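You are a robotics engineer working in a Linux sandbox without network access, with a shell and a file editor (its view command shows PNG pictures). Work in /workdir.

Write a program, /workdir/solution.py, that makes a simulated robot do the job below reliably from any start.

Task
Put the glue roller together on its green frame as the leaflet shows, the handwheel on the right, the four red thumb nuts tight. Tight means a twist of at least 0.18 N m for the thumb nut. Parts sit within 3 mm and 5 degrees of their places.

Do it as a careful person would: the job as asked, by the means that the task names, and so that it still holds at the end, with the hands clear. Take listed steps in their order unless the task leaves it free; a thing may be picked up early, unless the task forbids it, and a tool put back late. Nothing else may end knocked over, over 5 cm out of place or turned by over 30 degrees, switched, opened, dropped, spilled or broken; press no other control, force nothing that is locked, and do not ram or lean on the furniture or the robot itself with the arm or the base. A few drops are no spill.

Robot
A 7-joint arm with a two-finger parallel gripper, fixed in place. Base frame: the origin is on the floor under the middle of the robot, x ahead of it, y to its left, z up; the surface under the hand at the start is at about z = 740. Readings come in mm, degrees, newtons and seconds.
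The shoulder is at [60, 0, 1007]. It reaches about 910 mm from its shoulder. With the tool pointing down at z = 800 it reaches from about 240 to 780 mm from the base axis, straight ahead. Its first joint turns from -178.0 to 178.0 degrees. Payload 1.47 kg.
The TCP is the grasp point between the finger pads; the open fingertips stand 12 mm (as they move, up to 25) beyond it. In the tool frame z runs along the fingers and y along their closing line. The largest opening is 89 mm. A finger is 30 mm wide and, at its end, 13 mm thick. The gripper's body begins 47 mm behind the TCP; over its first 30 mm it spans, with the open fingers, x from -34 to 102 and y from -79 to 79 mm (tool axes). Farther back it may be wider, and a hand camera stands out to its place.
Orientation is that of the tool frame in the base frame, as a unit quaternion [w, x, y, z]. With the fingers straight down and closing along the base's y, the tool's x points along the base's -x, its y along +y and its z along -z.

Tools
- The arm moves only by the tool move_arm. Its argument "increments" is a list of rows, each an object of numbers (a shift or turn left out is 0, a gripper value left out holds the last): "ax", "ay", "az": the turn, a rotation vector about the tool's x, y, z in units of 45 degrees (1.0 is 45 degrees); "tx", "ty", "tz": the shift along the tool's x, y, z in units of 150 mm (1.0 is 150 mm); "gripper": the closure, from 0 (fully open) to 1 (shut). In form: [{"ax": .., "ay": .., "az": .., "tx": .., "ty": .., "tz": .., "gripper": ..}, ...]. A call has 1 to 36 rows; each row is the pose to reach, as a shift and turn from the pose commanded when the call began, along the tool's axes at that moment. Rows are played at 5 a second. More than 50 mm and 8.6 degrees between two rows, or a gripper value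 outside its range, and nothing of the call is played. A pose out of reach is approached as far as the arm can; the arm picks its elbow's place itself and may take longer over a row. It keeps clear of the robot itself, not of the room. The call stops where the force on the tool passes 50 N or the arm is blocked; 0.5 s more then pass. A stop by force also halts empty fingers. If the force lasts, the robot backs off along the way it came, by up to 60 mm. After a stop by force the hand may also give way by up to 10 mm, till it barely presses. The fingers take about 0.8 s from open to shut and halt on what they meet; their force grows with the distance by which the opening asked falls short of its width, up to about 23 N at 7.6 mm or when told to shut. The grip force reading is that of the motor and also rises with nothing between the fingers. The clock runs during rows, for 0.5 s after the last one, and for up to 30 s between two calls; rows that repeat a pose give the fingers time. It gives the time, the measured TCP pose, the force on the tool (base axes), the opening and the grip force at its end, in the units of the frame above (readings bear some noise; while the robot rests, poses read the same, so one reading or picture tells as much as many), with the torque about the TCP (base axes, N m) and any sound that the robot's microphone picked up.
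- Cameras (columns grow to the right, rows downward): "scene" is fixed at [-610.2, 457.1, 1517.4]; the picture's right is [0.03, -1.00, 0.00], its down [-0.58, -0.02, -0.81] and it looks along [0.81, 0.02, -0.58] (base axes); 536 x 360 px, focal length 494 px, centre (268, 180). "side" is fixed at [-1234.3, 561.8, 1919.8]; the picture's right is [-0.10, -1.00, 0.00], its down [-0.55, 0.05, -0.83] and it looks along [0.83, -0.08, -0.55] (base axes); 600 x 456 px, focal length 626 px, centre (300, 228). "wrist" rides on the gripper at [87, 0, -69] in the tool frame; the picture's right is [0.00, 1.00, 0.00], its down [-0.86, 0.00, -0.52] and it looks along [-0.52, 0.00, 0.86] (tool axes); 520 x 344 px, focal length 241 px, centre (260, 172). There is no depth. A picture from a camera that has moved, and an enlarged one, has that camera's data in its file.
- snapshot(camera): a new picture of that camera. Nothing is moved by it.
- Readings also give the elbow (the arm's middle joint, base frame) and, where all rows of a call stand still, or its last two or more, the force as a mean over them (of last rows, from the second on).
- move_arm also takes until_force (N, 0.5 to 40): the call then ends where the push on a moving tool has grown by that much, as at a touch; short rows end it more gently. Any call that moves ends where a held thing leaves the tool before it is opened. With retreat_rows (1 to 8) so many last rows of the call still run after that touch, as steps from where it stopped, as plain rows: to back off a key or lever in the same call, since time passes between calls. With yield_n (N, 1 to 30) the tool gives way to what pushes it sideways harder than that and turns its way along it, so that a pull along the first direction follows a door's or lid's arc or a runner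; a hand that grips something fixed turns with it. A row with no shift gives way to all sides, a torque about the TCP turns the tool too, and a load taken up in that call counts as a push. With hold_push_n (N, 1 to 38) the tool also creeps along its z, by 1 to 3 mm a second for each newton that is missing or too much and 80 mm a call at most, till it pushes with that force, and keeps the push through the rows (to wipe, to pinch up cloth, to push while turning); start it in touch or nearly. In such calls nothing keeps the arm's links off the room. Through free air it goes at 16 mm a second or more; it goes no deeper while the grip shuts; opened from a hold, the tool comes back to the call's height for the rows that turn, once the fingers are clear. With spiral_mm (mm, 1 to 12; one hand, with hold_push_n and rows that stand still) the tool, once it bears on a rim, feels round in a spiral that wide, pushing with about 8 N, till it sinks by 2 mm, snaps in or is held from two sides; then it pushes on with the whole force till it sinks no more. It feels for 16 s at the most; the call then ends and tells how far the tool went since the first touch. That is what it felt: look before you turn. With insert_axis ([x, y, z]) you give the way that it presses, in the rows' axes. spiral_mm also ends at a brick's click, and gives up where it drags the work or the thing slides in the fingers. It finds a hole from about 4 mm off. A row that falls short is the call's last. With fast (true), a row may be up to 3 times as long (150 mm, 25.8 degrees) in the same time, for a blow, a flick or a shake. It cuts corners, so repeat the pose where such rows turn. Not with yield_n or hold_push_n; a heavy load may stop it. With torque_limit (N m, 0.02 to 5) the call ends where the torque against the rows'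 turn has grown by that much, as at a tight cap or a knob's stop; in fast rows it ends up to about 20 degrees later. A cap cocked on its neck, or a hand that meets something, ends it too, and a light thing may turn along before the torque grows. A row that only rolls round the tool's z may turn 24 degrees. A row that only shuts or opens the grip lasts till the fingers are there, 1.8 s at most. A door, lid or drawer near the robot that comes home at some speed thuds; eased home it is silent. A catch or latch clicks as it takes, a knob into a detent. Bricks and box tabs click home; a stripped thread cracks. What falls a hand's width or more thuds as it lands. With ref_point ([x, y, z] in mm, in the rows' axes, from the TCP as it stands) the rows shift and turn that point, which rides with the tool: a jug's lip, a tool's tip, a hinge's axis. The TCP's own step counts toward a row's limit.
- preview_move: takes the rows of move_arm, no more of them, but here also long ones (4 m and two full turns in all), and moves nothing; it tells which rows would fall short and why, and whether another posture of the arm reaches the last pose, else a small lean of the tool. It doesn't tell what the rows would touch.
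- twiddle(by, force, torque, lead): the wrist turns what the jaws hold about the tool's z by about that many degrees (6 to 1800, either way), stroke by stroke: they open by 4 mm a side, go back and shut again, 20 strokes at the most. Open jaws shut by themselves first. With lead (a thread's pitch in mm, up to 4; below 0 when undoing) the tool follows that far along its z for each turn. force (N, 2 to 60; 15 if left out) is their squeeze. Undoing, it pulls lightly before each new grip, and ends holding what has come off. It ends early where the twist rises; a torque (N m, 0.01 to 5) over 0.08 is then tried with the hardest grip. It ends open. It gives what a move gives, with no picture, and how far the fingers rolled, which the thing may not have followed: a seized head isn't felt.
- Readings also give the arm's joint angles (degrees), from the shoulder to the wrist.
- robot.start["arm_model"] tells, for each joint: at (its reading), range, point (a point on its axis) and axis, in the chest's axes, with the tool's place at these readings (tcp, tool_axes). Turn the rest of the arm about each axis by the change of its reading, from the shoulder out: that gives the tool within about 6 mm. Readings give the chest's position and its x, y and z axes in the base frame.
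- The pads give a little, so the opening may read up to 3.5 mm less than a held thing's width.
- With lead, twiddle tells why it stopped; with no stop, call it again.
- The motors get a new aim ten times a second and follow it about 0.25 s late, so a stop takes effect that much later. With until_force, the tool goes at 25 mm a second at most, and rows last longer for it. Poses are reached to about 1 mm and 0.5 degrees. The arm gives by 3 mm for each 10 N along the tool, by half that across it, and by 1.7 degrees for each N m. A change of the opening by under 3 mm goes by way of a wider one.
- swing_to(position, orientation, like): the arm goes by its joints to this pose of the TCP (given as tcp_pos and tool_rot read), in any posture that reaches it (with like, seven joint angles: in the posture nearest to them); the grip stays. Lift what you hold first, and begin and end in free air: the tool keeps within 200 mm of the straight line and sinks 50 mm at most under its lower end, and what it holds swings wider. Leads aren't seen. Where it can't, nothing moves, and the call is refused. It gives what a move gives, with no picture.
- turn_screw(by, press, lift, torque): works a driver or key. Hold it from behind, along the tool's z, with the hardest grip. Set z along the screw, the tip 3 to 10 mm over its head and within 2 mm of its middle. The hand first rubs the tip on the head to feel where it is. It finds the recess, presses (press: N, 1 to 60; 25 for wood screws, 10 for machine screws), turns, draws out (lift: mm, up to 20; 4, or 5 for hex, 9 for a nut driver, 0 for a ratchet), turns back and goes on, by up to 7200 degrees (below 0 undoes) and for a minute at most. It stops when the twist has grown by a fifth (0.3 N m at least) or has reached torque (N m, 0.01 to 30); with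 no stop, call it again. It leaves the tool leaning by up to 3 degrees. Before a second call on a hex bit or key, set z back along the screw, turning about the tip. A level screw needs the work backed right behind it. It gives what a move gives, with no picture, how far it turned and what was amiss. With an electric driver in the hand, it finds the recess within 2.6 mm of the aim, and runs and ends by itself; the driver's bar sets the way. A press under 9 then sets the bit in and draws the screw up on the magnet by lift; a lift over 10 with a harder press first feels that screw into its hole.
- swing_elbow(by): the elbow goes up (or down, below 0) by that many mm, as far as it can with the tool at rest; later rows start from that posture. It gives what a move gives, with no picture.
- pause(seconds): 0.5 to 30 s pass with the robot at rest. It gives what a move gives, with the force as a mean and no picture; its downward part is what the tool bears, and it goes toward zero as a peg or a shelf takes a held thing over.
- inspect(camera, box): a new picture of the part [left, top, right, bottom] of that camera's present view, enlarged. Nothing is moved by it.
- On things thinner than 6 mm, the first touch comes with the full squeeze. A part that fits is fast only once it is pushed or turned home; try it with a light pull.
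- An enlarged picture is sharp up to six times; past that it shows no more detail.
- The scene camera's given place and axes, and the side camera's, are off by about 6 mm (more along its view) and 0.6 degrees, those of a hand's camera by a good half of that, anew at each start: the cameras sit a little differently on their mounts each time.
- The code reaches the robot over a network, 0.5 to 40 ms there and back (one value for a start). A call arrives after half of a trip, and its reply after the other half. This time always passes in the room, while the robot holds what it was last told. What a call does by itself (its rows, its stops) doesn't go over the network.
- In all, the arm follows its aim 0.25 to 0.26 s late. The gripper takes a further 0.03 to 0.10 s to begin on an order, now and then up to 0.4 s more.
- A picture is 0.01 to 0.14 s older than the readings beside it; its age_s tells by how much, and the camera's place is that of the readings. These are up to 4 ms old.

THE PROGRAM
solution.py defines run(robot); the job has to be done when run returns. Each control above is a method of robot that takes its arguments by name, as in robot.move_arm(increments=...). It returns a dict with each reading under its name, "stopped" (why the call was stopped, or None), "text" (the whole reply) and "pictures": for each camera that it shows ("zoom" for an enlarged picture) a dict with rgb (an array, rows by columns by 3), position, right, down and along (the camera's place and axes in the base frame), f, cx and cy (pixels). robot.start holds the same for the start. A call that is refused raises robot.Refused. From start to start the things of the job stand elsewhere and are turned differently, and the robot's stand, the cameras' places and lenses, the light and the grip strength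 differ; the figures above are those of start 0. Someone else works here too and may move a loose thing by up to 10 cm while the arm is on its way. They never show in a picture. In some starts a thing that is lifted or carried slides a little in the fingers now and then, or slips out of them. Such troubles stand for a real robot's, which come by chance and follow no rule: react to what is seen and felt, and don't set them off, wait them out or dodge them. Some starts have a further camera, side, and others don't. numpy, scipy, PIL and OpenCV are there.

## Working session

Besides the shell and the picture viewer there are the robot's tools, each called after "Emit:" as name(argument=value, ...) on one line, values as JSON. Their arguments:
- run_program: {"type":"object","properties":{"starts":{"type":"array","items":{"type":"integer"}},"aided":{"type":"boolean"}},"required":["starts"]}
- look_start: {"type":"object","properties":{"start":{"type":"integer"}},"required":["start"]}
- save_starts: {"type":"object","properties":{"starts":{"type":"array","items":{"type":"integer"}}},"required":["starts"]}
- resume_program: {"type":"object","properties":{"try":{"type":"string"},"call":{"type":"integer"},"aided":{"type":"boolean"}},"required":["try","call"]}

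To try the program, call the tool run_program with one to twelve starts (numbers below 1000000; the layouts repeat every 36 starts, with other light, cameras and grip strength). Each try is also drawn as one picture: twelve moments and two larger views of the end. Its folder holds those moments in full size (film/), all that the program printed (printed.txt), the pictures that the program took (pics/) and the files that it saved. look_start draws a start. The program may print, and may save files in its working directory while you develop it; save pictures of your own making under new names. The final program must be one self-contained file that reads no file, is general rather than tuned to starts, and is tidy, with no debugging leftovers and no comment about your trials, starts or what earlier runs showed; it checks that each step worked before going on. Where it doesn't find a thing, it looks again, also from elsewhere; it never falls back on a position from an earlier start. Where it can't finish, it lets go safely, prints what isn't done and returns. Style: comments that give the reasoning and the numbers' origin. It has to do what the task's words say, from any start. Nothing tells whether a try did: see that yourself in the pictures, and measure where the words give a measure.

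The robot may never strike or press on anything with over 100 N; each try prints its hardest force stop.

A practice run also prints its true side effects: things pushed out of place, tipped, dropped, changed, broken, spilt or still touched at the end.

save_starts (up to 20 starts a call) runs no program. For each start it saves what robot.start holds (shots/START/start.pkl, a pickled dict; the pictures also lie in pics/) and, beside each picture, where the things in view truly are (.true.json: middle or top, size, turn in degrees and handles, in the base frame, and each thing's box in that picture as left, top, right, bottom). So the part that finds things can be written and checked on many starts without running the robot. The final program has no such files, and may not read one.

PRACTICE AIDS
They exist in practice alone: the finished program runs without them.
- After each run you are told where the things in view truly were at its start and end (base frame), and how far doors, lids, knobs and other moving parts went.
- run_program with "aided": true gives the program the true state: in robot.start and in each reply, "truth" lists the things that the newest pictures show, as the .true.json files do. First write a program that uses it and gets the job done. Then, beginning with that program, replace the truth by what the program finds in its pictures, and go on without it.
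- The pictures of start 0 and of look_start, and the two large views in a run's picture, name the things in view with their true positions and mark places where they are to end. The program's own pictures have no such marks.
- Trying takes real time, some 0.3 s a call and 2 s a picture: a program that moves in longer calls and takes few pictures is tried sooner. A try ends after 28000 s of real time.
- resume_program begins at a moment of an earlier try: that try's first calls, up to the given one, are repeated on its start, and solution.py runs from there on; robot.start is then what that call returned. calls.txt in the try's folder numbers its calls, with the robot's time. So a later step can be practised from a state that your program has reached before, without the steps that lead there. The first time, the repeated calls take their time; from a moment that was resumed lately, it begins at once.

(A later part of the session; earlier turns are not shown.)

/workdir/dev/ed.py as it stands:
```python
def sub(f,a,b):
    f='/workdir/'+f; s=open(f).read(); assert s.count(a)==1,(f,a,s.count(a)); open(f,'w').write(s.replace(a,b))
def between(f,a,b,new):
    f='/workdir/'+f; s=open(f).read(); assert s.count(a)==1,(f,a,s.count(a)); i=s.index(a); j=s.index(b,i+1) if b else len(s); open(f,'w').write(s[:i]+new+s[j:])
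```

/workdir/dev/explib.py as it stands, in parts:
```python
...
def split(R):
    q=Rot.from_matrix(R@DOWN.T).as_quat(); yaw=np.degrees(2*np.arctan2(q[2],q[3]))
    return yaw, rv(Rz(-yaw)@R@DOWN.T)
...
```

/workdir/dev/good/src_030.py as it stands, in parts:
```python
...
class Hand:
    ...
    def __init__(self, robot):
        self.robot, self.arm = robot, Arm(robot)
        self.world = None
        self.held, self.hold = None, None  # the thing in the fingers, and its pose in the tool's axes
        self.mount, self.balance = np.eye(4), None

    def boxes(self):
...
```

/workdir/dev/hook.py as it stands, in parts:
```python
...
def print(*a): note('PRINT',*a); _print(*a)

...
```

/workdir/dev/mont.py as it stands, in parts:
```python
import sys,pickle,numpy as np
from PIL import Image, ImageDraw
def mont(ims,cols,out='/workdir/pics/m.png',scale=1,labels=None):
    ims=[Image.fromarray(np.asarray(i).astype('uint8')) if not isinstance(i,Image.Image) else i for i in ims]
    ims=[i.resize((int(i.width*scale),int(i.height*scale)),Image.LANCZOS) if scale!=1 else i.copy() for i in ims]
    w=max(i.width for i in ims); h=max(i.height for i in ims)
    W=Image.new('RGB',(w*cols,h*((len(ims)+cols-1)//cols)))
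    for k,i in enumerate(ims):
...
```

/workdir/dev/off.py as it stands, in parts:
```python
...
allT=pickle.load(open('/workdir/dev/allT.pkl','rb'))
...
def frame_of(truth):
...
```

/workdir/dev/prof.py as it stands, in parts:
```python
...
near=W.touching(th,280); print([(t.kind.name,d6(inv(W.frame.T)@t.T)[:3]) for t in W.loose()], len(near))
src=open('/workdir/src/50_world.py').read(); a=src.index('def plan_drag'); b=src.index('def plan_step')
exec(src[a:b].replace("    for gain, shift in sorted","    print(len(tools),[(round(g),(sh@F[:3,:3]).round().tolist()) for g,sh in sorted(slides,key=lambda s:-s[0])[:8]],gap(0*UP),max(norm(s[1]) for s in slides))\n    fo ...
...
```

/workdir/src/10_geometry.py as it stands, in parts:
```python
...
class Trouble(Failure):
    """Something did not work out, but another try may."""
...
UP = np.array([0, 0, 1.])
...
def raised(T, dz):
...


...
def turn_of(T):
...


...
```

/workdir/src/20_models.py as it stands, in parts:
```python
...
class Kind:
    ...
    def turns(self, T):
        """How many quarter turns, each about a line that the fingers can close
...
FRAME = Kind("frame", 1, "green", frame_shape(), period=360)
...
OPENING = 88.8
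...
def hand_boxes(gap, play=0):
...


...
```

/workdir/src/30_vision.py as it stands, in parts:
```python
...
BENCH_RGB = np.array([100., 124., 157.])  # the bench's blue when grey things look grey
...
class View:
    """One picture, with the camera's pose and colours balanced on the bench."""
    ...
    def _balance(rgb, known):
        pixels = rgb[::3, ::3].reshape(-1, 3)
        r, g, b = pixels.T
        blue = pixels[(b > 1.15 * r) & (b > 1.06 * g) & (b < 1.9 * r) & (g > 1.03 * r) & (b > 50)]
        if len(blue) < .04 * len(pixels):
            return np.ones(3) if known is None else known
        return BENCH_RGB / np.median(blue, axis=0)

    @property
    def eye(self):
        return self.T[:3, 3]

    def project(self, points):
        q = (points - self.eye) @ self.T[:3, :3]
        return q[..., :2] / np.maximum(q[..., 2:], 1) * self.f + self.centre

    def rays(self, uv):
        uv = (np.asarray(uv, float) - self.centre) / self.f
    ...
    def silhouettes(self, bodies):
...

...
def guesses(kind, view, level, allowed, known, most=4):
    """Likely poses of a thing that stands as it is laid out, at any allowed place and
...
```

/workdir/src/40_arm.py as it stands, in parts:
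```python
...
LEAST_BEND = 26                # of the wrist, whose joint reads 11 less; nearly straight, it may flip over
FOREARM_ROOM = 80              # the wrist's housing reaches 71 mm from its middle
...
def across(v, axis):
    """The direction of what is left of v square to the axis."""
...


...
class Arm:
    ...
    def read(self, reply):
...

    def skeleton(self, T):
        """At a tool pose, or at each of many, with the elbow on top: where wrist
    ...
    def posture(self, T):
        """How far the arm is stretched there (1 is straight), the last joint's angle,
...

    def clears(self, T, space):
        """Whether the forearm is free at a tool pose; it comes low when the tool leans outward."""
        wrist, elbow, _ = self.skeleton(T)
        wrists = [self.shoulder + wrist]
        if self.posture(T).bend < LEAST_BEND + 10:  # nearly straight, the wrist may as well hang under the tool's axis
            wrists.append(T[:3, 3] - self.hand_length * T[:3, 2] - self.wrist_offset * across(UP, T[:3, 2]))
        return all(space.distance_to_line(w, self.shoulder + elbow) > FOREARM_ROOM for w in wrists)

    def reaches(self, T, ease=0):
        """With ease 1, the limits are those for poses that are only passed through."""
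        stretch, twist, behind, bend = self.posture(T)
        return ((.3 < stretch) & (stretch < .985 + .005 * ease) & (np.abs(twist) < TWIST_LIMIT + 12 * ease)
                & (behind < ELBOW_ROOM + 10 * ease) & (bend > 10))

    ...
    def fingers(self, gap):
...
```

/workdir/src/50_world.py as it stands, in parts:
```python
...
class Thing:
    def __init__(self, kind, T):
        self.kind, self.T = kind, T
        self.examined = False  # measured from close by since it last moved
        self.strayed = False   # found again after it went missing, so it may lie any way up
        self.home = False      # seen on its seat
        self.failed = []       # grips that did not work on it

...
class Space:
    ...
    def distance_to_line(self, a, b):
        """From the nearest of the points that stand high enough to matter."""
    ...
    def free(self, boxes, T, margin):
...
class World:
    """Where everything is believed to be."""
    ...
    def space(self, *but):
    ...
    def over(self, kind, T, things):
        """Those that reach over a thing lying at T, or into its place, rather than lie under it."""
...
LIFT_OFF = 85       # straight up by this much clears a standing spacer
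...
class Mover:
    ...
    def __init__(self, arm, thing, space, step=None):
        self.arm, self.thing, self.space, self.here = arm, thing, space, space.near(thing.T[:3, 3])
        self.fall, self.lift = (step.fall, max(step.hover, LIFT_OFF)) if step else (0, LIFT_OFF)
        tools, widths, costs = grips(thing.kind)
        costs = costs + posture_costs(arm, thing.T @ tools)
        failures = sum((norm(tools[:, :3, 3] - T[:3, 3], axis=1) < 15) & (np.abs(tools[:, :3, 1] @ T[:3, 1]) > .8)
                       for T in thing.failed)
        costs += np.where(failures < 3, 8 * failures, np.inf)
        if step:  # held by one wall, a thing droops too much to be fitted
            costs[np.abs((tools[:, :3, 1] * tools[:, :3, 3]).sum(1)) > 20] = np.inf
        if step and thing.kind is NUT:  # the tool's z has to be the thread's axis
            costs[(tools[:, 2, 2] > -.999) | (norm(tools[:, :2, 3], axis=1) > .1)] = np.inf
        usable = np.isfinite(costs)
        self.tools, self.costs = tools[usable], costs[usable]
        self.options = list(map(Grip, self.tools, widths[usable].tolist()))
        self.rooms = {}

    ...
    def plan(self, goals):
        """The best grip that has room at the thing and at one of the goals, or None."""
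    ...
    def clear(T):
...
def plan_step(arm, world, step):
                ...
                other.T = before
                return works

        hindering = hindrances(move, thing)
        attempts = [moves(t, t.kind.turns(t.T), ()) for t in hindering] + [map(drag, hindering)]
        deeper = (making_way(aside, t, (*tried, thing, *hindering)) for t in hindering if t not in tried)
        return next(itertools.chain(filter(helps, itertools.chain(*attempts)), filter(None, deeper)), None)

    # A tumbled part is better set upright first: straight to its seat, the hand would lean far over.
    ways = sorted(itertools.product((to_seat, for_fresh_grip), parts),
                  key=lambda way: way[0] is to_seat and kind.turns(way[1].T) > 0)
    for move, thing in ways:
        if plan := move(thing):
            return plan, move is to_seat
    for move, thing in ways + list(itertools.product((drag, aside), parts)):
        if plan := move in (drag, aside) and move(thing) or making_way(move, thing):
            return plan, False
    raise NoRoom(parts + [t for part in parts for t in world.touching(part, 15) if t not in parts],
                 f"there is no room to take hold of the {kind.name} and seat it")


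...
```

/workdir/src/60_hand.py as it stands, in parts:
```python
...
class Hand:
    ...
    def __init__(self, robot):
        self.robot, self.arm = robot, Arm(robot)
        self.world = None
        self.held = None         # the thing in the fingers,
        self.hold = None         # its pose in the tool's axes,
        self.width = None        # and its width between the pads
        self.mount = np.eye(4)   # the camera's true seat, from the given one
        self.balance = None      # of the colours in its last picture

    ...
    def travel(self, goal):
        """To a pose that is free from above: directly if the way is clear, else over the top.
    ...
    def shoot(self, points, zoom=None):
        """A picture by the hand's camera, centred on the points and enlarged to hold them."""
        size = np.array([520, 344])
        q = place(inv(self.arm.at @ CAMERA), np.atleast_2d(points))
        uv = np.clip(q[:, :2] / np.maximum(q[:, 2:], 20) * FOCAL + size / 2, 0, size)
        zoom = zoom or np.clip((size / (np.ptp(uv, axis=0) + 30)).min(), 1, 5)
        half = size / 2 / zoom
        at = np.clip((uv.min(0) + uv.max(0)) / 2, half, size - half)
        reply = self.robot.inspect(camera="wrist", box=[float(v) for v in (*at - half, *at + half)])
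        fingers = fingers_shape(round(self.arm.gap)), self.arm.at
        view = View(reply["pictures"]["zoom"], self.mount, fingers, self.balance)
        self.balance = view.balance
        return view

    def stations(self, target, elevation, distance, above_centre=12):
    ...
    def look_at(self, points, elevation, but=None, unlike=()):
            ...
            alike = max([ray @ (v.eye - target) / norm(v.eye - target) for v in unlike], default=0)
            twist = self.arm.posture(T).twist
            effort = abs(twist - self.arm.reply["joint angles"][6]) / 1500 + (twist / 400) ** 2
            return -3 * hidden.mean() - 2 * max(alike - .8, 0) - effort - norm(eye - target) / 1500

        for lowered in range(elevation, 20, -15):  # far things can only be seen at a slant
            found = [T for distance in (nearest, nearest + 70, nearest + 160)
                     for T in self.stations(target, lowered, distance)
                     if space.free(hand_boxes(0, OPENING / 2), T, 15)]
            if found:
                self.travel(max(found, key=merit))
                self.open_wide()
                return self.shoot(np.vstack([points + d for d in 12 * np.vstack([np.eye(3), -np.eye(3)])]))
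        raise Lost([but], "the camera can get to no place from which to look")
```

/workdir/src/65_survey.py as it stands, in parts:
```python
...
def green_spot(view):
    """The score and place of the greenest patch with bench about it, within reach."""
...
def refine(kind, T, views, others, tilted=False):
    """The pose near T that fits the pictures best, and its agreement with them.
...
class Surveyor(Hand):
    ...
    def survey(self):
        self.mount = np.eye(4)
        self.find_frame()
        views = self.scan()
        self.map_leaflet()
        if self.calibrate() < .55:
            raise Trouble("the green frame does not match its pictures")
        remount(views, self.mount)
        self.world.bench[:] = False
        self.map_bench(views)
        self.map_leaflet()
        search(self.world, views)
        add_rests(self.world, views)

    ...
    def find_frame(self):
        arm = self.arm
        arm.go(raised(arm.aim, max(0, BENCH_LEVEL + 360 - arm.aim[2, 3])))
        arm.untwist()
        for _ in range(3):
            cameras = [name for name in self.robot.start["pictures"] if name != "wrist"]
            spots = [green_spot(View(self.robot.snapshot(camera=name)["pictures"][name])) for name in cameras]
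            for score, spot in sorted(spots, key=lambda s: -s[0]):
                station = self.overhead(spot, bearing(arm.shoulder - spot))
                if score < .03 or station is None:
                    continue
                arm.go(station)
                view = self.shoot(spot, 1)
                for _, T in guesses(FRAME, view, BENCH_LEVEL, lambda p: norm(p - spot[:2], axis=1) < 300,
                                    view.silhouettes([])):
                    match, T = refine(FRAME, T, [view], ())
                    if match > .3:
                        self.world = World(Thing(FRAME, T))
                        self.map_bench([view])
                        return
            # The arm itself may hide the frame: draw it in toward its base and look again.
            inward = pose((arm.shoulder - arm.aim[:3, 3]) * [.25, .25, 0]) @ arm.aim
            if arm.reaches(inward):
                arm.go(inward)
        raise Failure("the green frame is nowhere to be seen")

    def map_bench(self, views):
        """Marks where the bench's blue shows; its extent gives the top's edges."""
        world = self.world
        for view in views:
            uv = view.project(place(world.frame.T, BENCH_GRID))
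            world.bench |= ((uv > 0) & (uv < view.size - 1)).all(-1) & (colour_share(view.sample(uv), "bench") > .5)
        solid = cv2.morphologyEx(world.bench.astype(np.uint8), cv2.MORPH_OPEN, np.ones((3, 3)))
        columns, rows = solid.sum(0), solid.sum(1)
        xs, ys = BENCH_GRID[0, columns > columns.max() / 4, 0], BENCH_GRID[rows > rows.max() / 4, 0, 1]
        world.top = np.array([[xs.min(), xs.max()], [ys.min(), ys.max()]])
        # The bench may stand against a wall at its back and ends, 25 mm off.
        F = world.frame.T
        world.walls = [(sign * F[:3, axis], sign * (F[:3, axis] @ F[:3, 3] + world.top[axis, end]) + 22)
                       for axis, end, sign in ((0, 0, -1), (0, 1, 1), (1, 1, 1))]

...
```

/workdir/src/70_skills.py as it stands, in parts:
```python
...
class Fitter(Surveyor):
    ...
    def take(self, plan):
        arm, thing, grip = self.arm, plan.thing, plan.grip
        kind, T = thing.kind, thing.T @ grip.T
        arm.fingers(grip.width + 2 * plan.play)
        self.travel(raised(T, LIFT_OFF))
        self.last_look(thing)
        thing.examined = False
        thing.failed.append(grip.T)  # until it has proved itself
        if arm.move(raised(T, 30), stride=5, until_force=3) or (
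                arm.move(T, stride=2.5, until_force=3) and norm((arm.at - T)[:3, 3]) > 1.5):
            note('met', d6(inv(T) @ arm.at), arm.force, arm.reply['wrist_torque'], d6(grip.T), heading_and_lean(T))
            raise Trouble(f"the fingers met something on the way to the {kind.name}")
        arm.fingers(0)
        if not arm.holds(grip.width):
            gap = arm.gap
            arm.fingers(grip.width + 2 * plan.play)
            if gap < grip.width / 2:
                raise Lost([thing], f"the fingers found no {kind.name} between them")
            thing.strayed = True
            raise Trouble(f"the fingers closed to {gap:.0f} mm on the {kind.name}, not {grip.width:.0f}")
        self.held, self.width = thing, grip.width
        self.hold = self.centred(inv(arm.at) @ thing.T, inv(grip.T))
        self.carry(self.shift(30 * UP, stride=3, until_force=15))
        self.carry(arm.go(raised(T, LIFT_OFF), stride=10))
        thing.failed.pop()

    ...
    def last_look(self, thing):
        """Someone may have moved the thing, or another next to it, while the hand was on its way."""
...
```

View /workdir/pics/m.png

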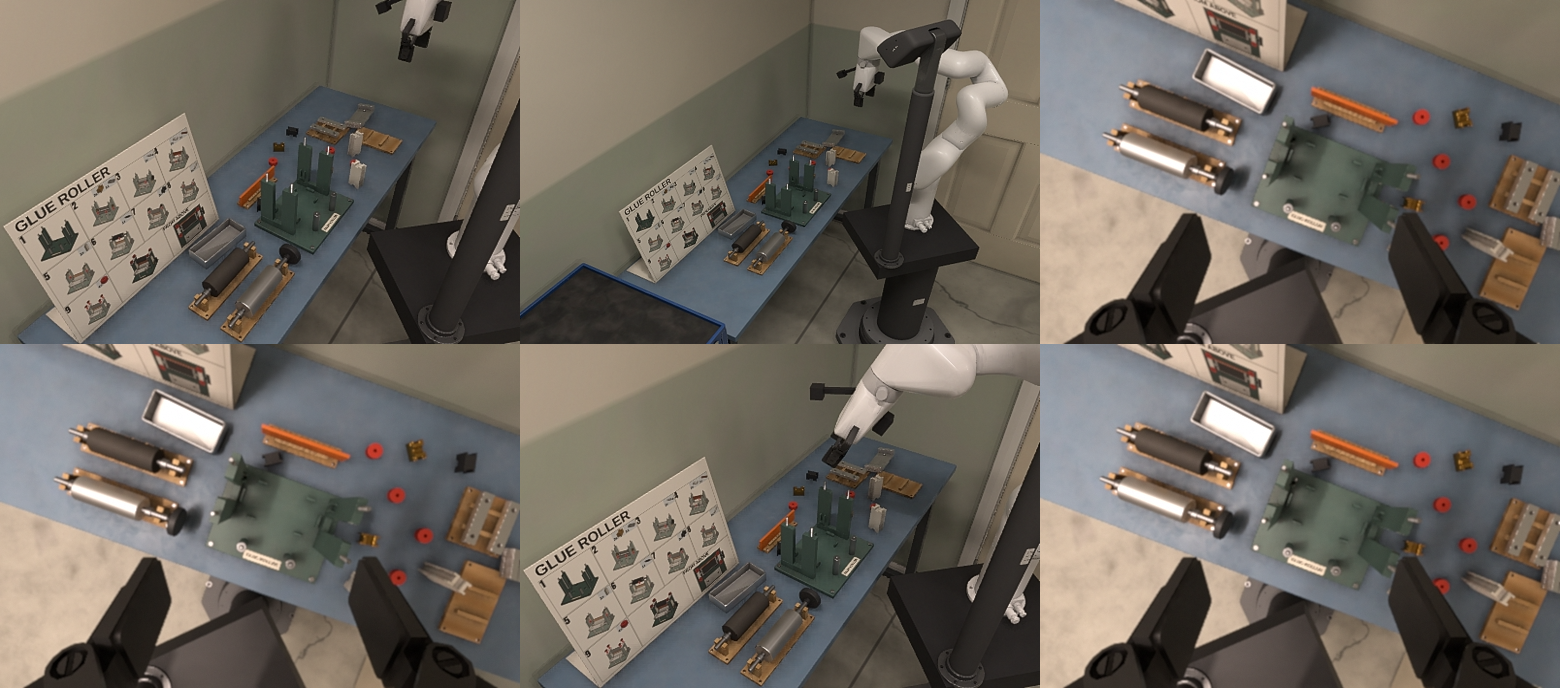

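View /workdir/runs/031_start150/film.png

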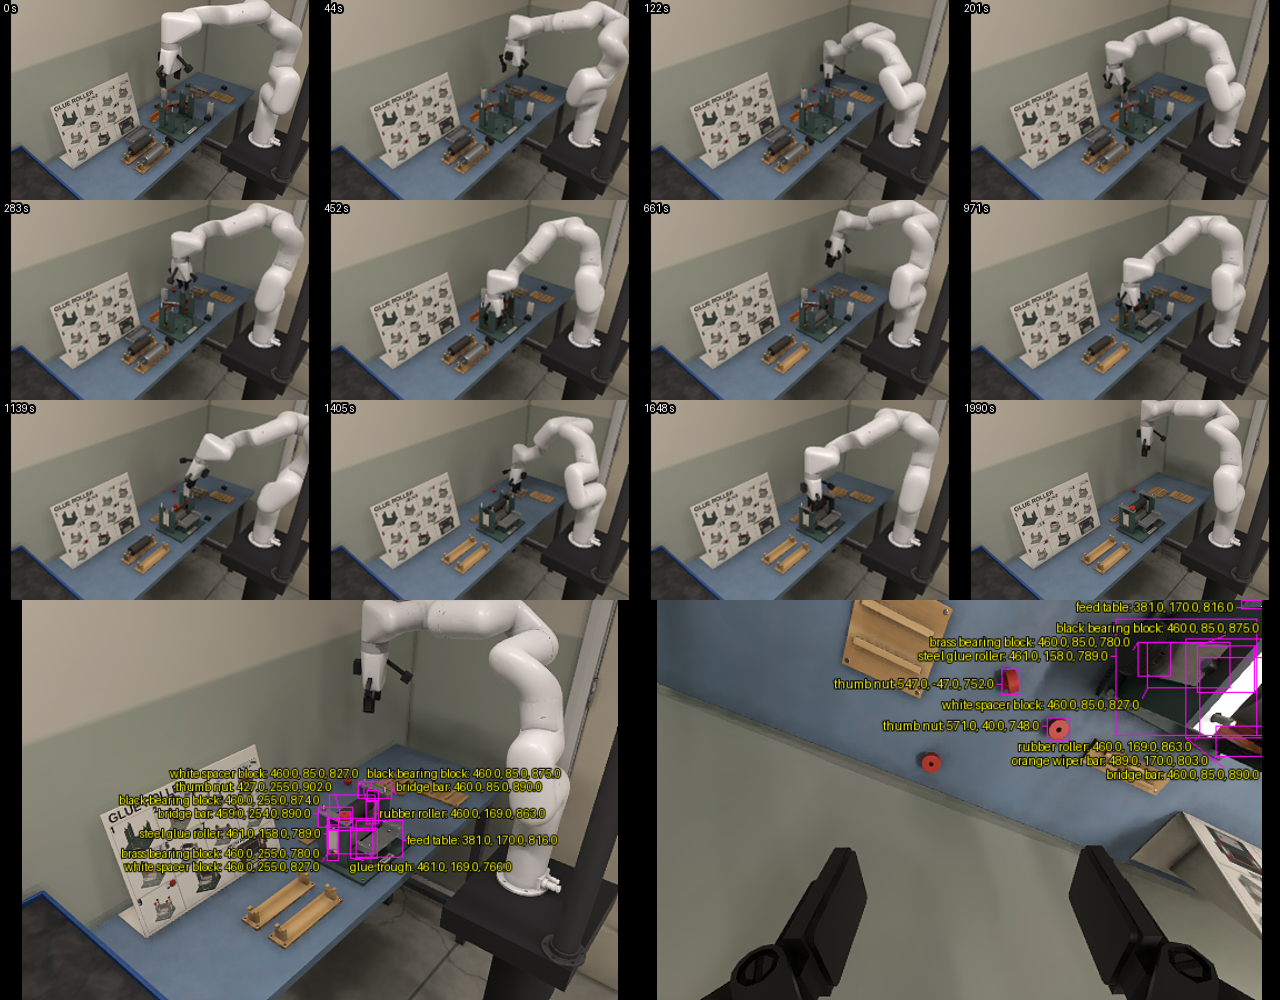

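```bash
cd /workdir; cat > /tmp/t.py <<'E'
exec(open('/workdir/dev/off.py').read())
def cast(rgb):
    p=rgb[::3,::3].reshape(-1,3).astype(float); p=p[p[:,2]>50]; o=np.argsort(p[:,2]/(p[:,0]+1)); return np.median(p[o[-len(o)//10:]],axis=0)
rows=[]
for d in sorted(glob.glob('runs/0[23]*_start*')):
    z=sorted(glob.glob(d+'/pics/*zoom.png'))
    if not z: continue
    out=[]
    for f in [z[0],d+'/pics/000_scene.png',d+'/pics/000_side.png']:
        try: rgb=np.array(Image.open(f).convert('RGB'))
        except Exception: out+= [0,0,0,0]; continue
        c=cast(rgb); b=View._balance(rgb.astype(np.float32),None); out+=[c[2]/c[0],c[2]/c[1],c[1],(BENCH_RGB/b)[2]/(BENCH_RGB/b)[0]*(b[0]!=1)]
    rows.append((d[5:],np.array(out)))
rows.sort(key=lambda r:r[1][0])
for r in rows[:9]+rows[-5:]: print(*r)
A=np.array([r[1] for r in rows]); A[A==0]=np.nan; print(len(A)); print(np.nanmin(A,0),np.nanmedian(A,0),np.nanmax(A,0),sep='\n')
for d in ['runs/031_start150','runs/030_start128']:
    print([tuple(int(v) for v in BENCH_RGB/View._balance(np.array(Image.open(f).convert('RGB')).astype(np.float32),BENCH_RGB/1.)) for f in sorted(glob.glob(d+'/pics/*zoom.png'))[::4]])
E
python3 /tmp/t.py
```

```text
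031_start144 [  1.15   1.08 101.     0.     1.21   1.09  91.     1.21   1.27   1.13  83.     1.24]
028_start118 [  1.21   1.12 113.     1.2    1.29   1.17 108.     1.26   1.29   1.18  99.     1.27]
031_start151 [  1.28   1.15  92.     1.25   1.44   1.2   96.     1.4    1.47   1.24 102.     1.4 ]
031_start150 [  1.29   1.15  97.     1.26   1.31   1.15 107.     1.28   1.3    1.13 120.     1.29]
031_start146 [  1.3    1.1   79.     1.29   1.25   1.1  100.     1.22   1.41   1.2  101.     1.34]
027_start117 [  1.3    1.12 108.     1.29   1.35   1.14 136.     1.3    1.35   1.15 107.     1.32]
025_start107 [  1.3    1.14 121.     1.29   0.     0.     0.     0.     0.     0.     0.     0.  ]
024_start107 [  1.3    1.15 116.     1.29   0.     0.     0.     0.     0.     0.     0.     0.  ]
028_start136 [  1.33   1.15  94.     1.3    1.28   1.13 104.     1.26   1.36   1.17 103.     1.34]
031_start152 [  1.59   1.27  83.     1.51   1.57   1.27 100.     1.51   1.49   1.26  87.     1.43]
028_start131 [  1.64   1.25  96.     1.55   1.4    1.2   98.     1.38   1.46   1.22 108.     1.39]
028_start133 [  1.69   1.31 110.     1.54   1.52   1.24 109.     1.48   1.51   1.25 116.     1.45]
030_start140 [ 1.71  1.31 90.    1.61  1.57  1.29 94.    1.5   1.49  1.25 87.    1.46]
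030_start133 [  1.72   1.31 106.     1.54   1.52   1.24 109.     1.48   1.51   1.25 116.     1.45]
44
[ 1.15  1.08 66.    1.2   1.21  1.09 84.    1.19  1.27  1.13 73.    1.24]
[  1.43   1.19  93.5    1.39   1.41   1.19 102.5    1.39   1.44   1.22 100.5    1.39]
[  1.72   1.31 121.     1.61   1.57   1.29 136.     1.52   1.63   1.29 134.     1.51]
[(97, 107, 122), (116, 128, 146), (151, 165, 186), (145, 159, 180), (105, 116, 133), (96, 107, 122), (104, 115, 132), (109, 118, 135), (100, 111, 126), (104, 112, 126), (110, 121, 137), (113, 125, 143), (101, 112, 127), (98, 107, 121), (141, 156, 176), (107, 117, 134), (107, 117, 132), (120, 131, 148), (112, 122, 138), (114, 123, 139), (114, 123, 140), (101, 112, 128), (101, 112, 128), (94, 104, 119), (104, 116, 133), (106, 116, 130), (106, 117, 133), (96, 107, 123), (130, 141, 160), (116, 129, 148), (112, 123, 139), (144, 157, 177), (104, 115, 131), (131, 143, 162), (112, 125, 143), (106, 116, 130), (150, 161, 181), (100, 109, 124), (111, 124, 140), (156, 170, 191), (92, 102, 116), (105, 114, 129), (147, 163, 185), (113, 126, 143), (116, 129, 147), (112, 125, 142)]
[(73, 87, 109), (93, 109, 137), (126, 150, 184), (124, 147, 182), (84, 101, 127), (73, 89, 112), (82, 98, 123), (86, 102, 127), (70, 85, 105), (86, 104, 131), (87, 102, 127), (102, 118, 146), (72, 84, 104), (82, 97, 119), (82, 98, 123), (84, 98, 123), (87, 103, 130), (80, 97, 121), (85, 103, 130), (86, 102, 128), (80, 94, 115), (77, 92, 116), (102, 118, 134), (93, 111, 138), (92, 105, 121), (84, 101, 127), (89, 103, 129), (85, 101, 126), (84, 97, 117), (121, 142, 172), (93, 110, 137), (75, 91, 114), (81, 98, 122), (73, 87, 110), (80, 95, 114), (68, 82, 102), (75, 90, 112), (82, 98, 125), (77, 93, 117), (57, 69, 85), (115, 136, 166), (84, 102, 128), (64, 76, 96), (63,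 76, 94), (78, 94, 118), (1, 1, 1), (70, 83, 104), (110, 132, 164), (90, 108, 136), (96, 115, 144), (76, 92, 115), (89, 106, 134), (96, 117, 148), (89, 106, 134), (98, 117, 149), (78, 94, 120)]
```

```bash
cd /workdir; cat > /tmp/e.py <<'E'
exec(open('dev/ed.py').read())
between('src/30_vision.py','''        pixels = rgb[::3, ::3].reshape(-1, 3)''','''    @property
    def eye''','''        """The gains that give the bench its proper blue. In a wide picture it is the
        bluest area; in a close one it is told by the gains known from a wide one."""
        pixels = rgb[::3, ::3].reshape(-1, 3)
        lit = pixels[pixels[:, 2] > 50]
        if known is None:
            known = BENCH_RGB / np.median(lit[np.argsort(lit[:, 0] / lit[:, 2])[:len(lit) // 14]], axis=0)
        r, g, b = (lit * known).T
        blue = lit[(b > 1.3 * r) & (b > 1.14 * g) & (b < 2.15 * r) & (g > 1.07 * r)]
        return known if len(blue) < .04 * len(pixels) else BENCH_RGB / np.median(blue, axis=0)

''')
sub('src/60_hand.py','''        view = View(reply["pictures"]["zoom"], self.mount, fingers, self.balance)
        self.balance = view.balance
        return view
''','''        return View(reply["pictures"]["zoom"], self.mount, fingers, self.balance)
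''')
sub('src/60_hand.py','# of the colours in its last picture','# of its colours, from a wide picture of the bench')
sub('src/65_survey.py','''                        self.world = World(Thing(FRAME, T))
''','''                        self.world, self.balance = World(Thing(FRAME, T)), view.balance
''')
sub('src/65_survey.py','''        self.mount = np.eye(4)
''','''        self.mount, self.balance = np.eye(4), None
''')
sub('src/65_survey.py','''        columns, rows = solid.sum(0), solid.sum(1)
''','''        if not solid.any():
            raise Trouble("no bench is to be seen round the frame")
        columns, rows = solid.sum(0), solid.sum(1)
''')
between('src/40_arm.py','    def clears(self, T, space):','    def reaches(','''    def clears(self, T, space):
        """Whether wrist and forearm are free at a tool pose; they come low when the tool leans outward."""
        wrist, elbow, _ = self.skeleton(T)
        crown = T[:3, 3] - self.hand_length * T[:3, 2]  # of the wrist, on the tool's axis
        wrists = [self.shoulder + wrist]
        if self.posture(T).bend < LEAST_BEND + 10:  # nearly straight, the wrist may as well hang under that axis
            wrists.append(crown - self.wrist_offset * across(UP, T[:3, 2]))
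        return (all(offset - crown @ normal > FOREARM_ROOM for normal, offset in space.walls)
                and all(space.distance_to_line(w, self.shoulder + elbow) > FOREARM_ROOM for w in wrists))

''')
sub('src/60_hand.py','''                     if space.free(hand_boxes(0, OPENING / 2), T, 15)]''','''                     if space.free(hand_boxes(0, OPENING / 2), T, 15) and self.arm.clears(T, space)]''')
sub('src/50_world.py','''        costs += np.where(failures < 3, 8 * failures, np.inf)
''','''        costs += np.where(failures < 3, 8 * failures, np.inf)
        costs += 3 * sum(tools[:, :3, 2] @ T[:3, 2] > .99 for T in thing.failed)  # or the way in was at fault
''')
sub('src/50_world.py','''    # A tumbled part is better set upright first: straight to its seat, the hand would lean far over.
    ways = sorted(itertools.product((to_seat, for_fresh_grip), parts),
                  key=lambda way: way[0] is to_seat and kind.turns(way[1].T) > 0)
''','''    # A tumbled part is better set upright first: straight to its seat, the hand would lean far
    # over. One that is hard to take is better put down first too, as more grips will do for that.
    ways = sorted(itertools.product((to_seat, for_fresh_grip), parts),
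                  key=lambda way: way[0] is to_seat and (kind.turns(way[1].T) > 0 or len(way[1].failed) > 1))
''')
sub('src/70_skills.py','''        arm.fingers(grip.width + 2 * plan.play)
        self.travel(raised(T, LIFT_OFF))
        self.last_look(thing)
        thing.examined = False
        thing.failed.append(grip.T)  # until it has proved itself
''','''        thing.failed.append(grip.T)  # until it has proved itself
        arm.fingers(grip.width + 2 * plan.play)
        self.travel(raised(T, LIFT_OFF))
        self.last_look(thing)
        thing.examined = False
''')
sub('src/70_skills.py','thing.failed.pop()','thing.failed.clear()')
sub('src/50_world.py','# grips that did not work on it','# grips that did not work on it where it lies')
E
python3 /tmp/e.py; cat > /tmp/t.py <<'E'
exec(open('/workdir/dev/off.py').read())
def vw(f,bal=None):
    j=json.load(open(f[:-3]+'json')); j['rgb']=np.array(Image.open(f).convert('RGB')); return View(j,balance=bal)
out=[]
for s in range(36):
    S=pickle.load(open(f'shots/{s}/start.pkl','rb')); F=frame_of(allT[s])
    for n,p in S['pictures'].items():
        if n!='wrist': sc,sp=green_spot(View(p)); out.append((s,n,round(sc,2),round(norm((sp-F[:3,3])[:2]))))
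for d in glob.glob('runs/0[23]*_start*'):
    s=int(d.split('start')[1]); F=frame_of(allT[s%36])
    for n in('scene','side'):
        f=f'{d}/pics/000_{n}.png'
        if glob.glob(f): sc,sp=green_spot(vw(f)); out.append((s,n,round(sc,2),round(norm((sp-F[:3,3])[:2]))))
print(len(out),[o for o in out if o[3]>90 or o[2]<.06])
res=[]
for d in sorted(glob.glob('runs/0[23]*_start*')):
    s=int(d.split('start')[1]); F=frame_of(allT[s%36]); z=sorted(glob.glob(d+'/pics/*zoom.png'))
    if not z or int(d[5:8]) in(24,25): continue
    v=vw(z[0]); best=None
    for _,T in guesses(FRAME,v,740,lambda p:norm(p-F[:2,3],axis=1)<300,v.silhouettes([])):
        m,T=refine(FRAME,T,[v],())
        if m>.3: best=(round(m,2),round(norm((T-F)[:3,3])),round(norm(turn_of(inv(T)@F)))); break
    res.append((s,best))
print([(s,b and tuple(map(float,b))) for s,b in res])
E
python3 /tmp/t.py
```

```text
162 [(1, 'side', np.float32(0.0), 145), (2, 'scene', np.float32(0.0), 154), (109, 'side', np.float32(0.08), 709)]
[(108, (0.83, 1.0, 0.0)), (109, (0.64, 1.0, 0.0)), (111, (0.8, 4.0, 0.0)), (113, (0.68, 1.0, 0.0)), (116, (0.8, 3.0, 0.0)), (117, (0.72, 3.0, 0.0)), (120, (0.83, 3.0, 0.0)), (124, (0.81, 2.0, 0.0)), (118, (0.69, 3.0, 0.0)), (120, (0.82, 3.0, 0.0)), (126, (0.8, 6.0, 0.0)), (127, (0.81, 5.0, 0.0)), (131, (0.83, 4.0, 0.0)), (132, (0.71, 4.0, 0.0)), (133, (0.68, 4.0, 0.0)), (136, (0.68, 3.0, 1.0)), (138, (0.76, 1.0, 0.0)), (121, (0.72, 2.0, 0.0)), (139, (0.77, 4.0, 0.0)), (121, (0.75, 1.0, 0.0)), (122, (0.81, 2.0, 0.0)), (128, (0.7, 2.0, 0.0)), (129, (0.74, 2.0, 0.0)), (133, (0.69, 4.0, 0.0)), (134, (0.8, 2.0, 0.0)), (138, (0.78, 1.0, 0.0)), (140, (0.79, 7.0, 0.0)), (141, (0.77, 4.0, 0.0)), (142, (0.76, 6.0, 0.0)), (143, (0.73, 3.0, 0.0)), (144, (0.77, 1.0, 0.0)), (145, (0.78, 7.0, 0.0)),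 (146, (0.84, 3.0, 0.0)), (147, (0.82, 1.0, 0.0)), (148, (0.74, 6.0, 1.0)), (149, (0.78, 4.0, 1.0)), (150, (0.79, 5.0, 0.0)), (151, (0.8, 2.0, 0.0)), (152, (0.81, 2.0, 0.0)), (153, (0.79, 1.0, 0.0)), (154, (0.69, 5.0, 0.0)), (155, (0.8, 3.0, 0.0))]
```

```bash
cd /workdir && ls && wc -l src/* && cat /tmp/t.py
```

```text
__pycache__
build.sh
dev
log.txt
pics
runs
shots
solution.py
src
start0
   209 src/10_geometry.py
   197 src/20_models.py
   324 src/30_vision.py
   209 src/40_arm.py
   497 src/50_world.py
   153 src/60_hand.py
   401 src/65_survey.py
   270 src/70_skills.py
   151 src/80_job.py
  2411 total
exec(open('/workdir/dev/off.py').read())
def vw(f,bal=None):
    j=json.load(open(f[:-3]+'json')); j['rgb']=np.array(Image.open(f).convert('RGB')); return View(j,balance=bal)
out=[]
for s in range(36):
    S=pickle.load(open(f'shots/{s}/start.pkl','rb')); F=frame_of(allT[s])
    for n,p in S['pictures'].items():
        if n!='wrist': sc,sp=green_spot(View(p)); out.append((s,n,round(sc,2),round(norm((sp-F[:3,3])[:2]))))
for d in glob.glob('runs/0[23]*_start*'):
    s=int(d.split('start')[1]); F=frame_of(allT[s%36])
    for n in('scene','side'):
        f=f'{d}/pics/000_{n}.png'
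        if glob.glob(f): sc,sp=green_spot(vw(f)); out.append((s,n,round(sc,2),round(norm((sp-F[:3,3])[:2]))))
print(len(out),[o for o in out if o[3]>90 or o[2]<.06])
res=[]
for d in sorted(glob.glob('runs/0[23]*_start*')):
    s=int(d.split('start')[1]); F=frame_of(allT[s%36]); z=sorted(glob.glob(d+'/pics/*zoom.png'))
    if not z or int(d[5:8]) in(24,25): continue
    v=vw(z[0]); best=None
    for _,T in guesses(FRAME,v,740,lambda p:norm(p-F[:2,3],axis=1)<300,v.silhouettes([])):
        m,T=refine(FRAME,T,[v],())
        if m>.3: best=(round(m,2),round(norm((T-F)[:3,3])),round(norm(turn_of(inv(T)@F)))); break
    res.append((s,best))
print([(s,b and tuple(map(float,b))) for s,b in res])
```

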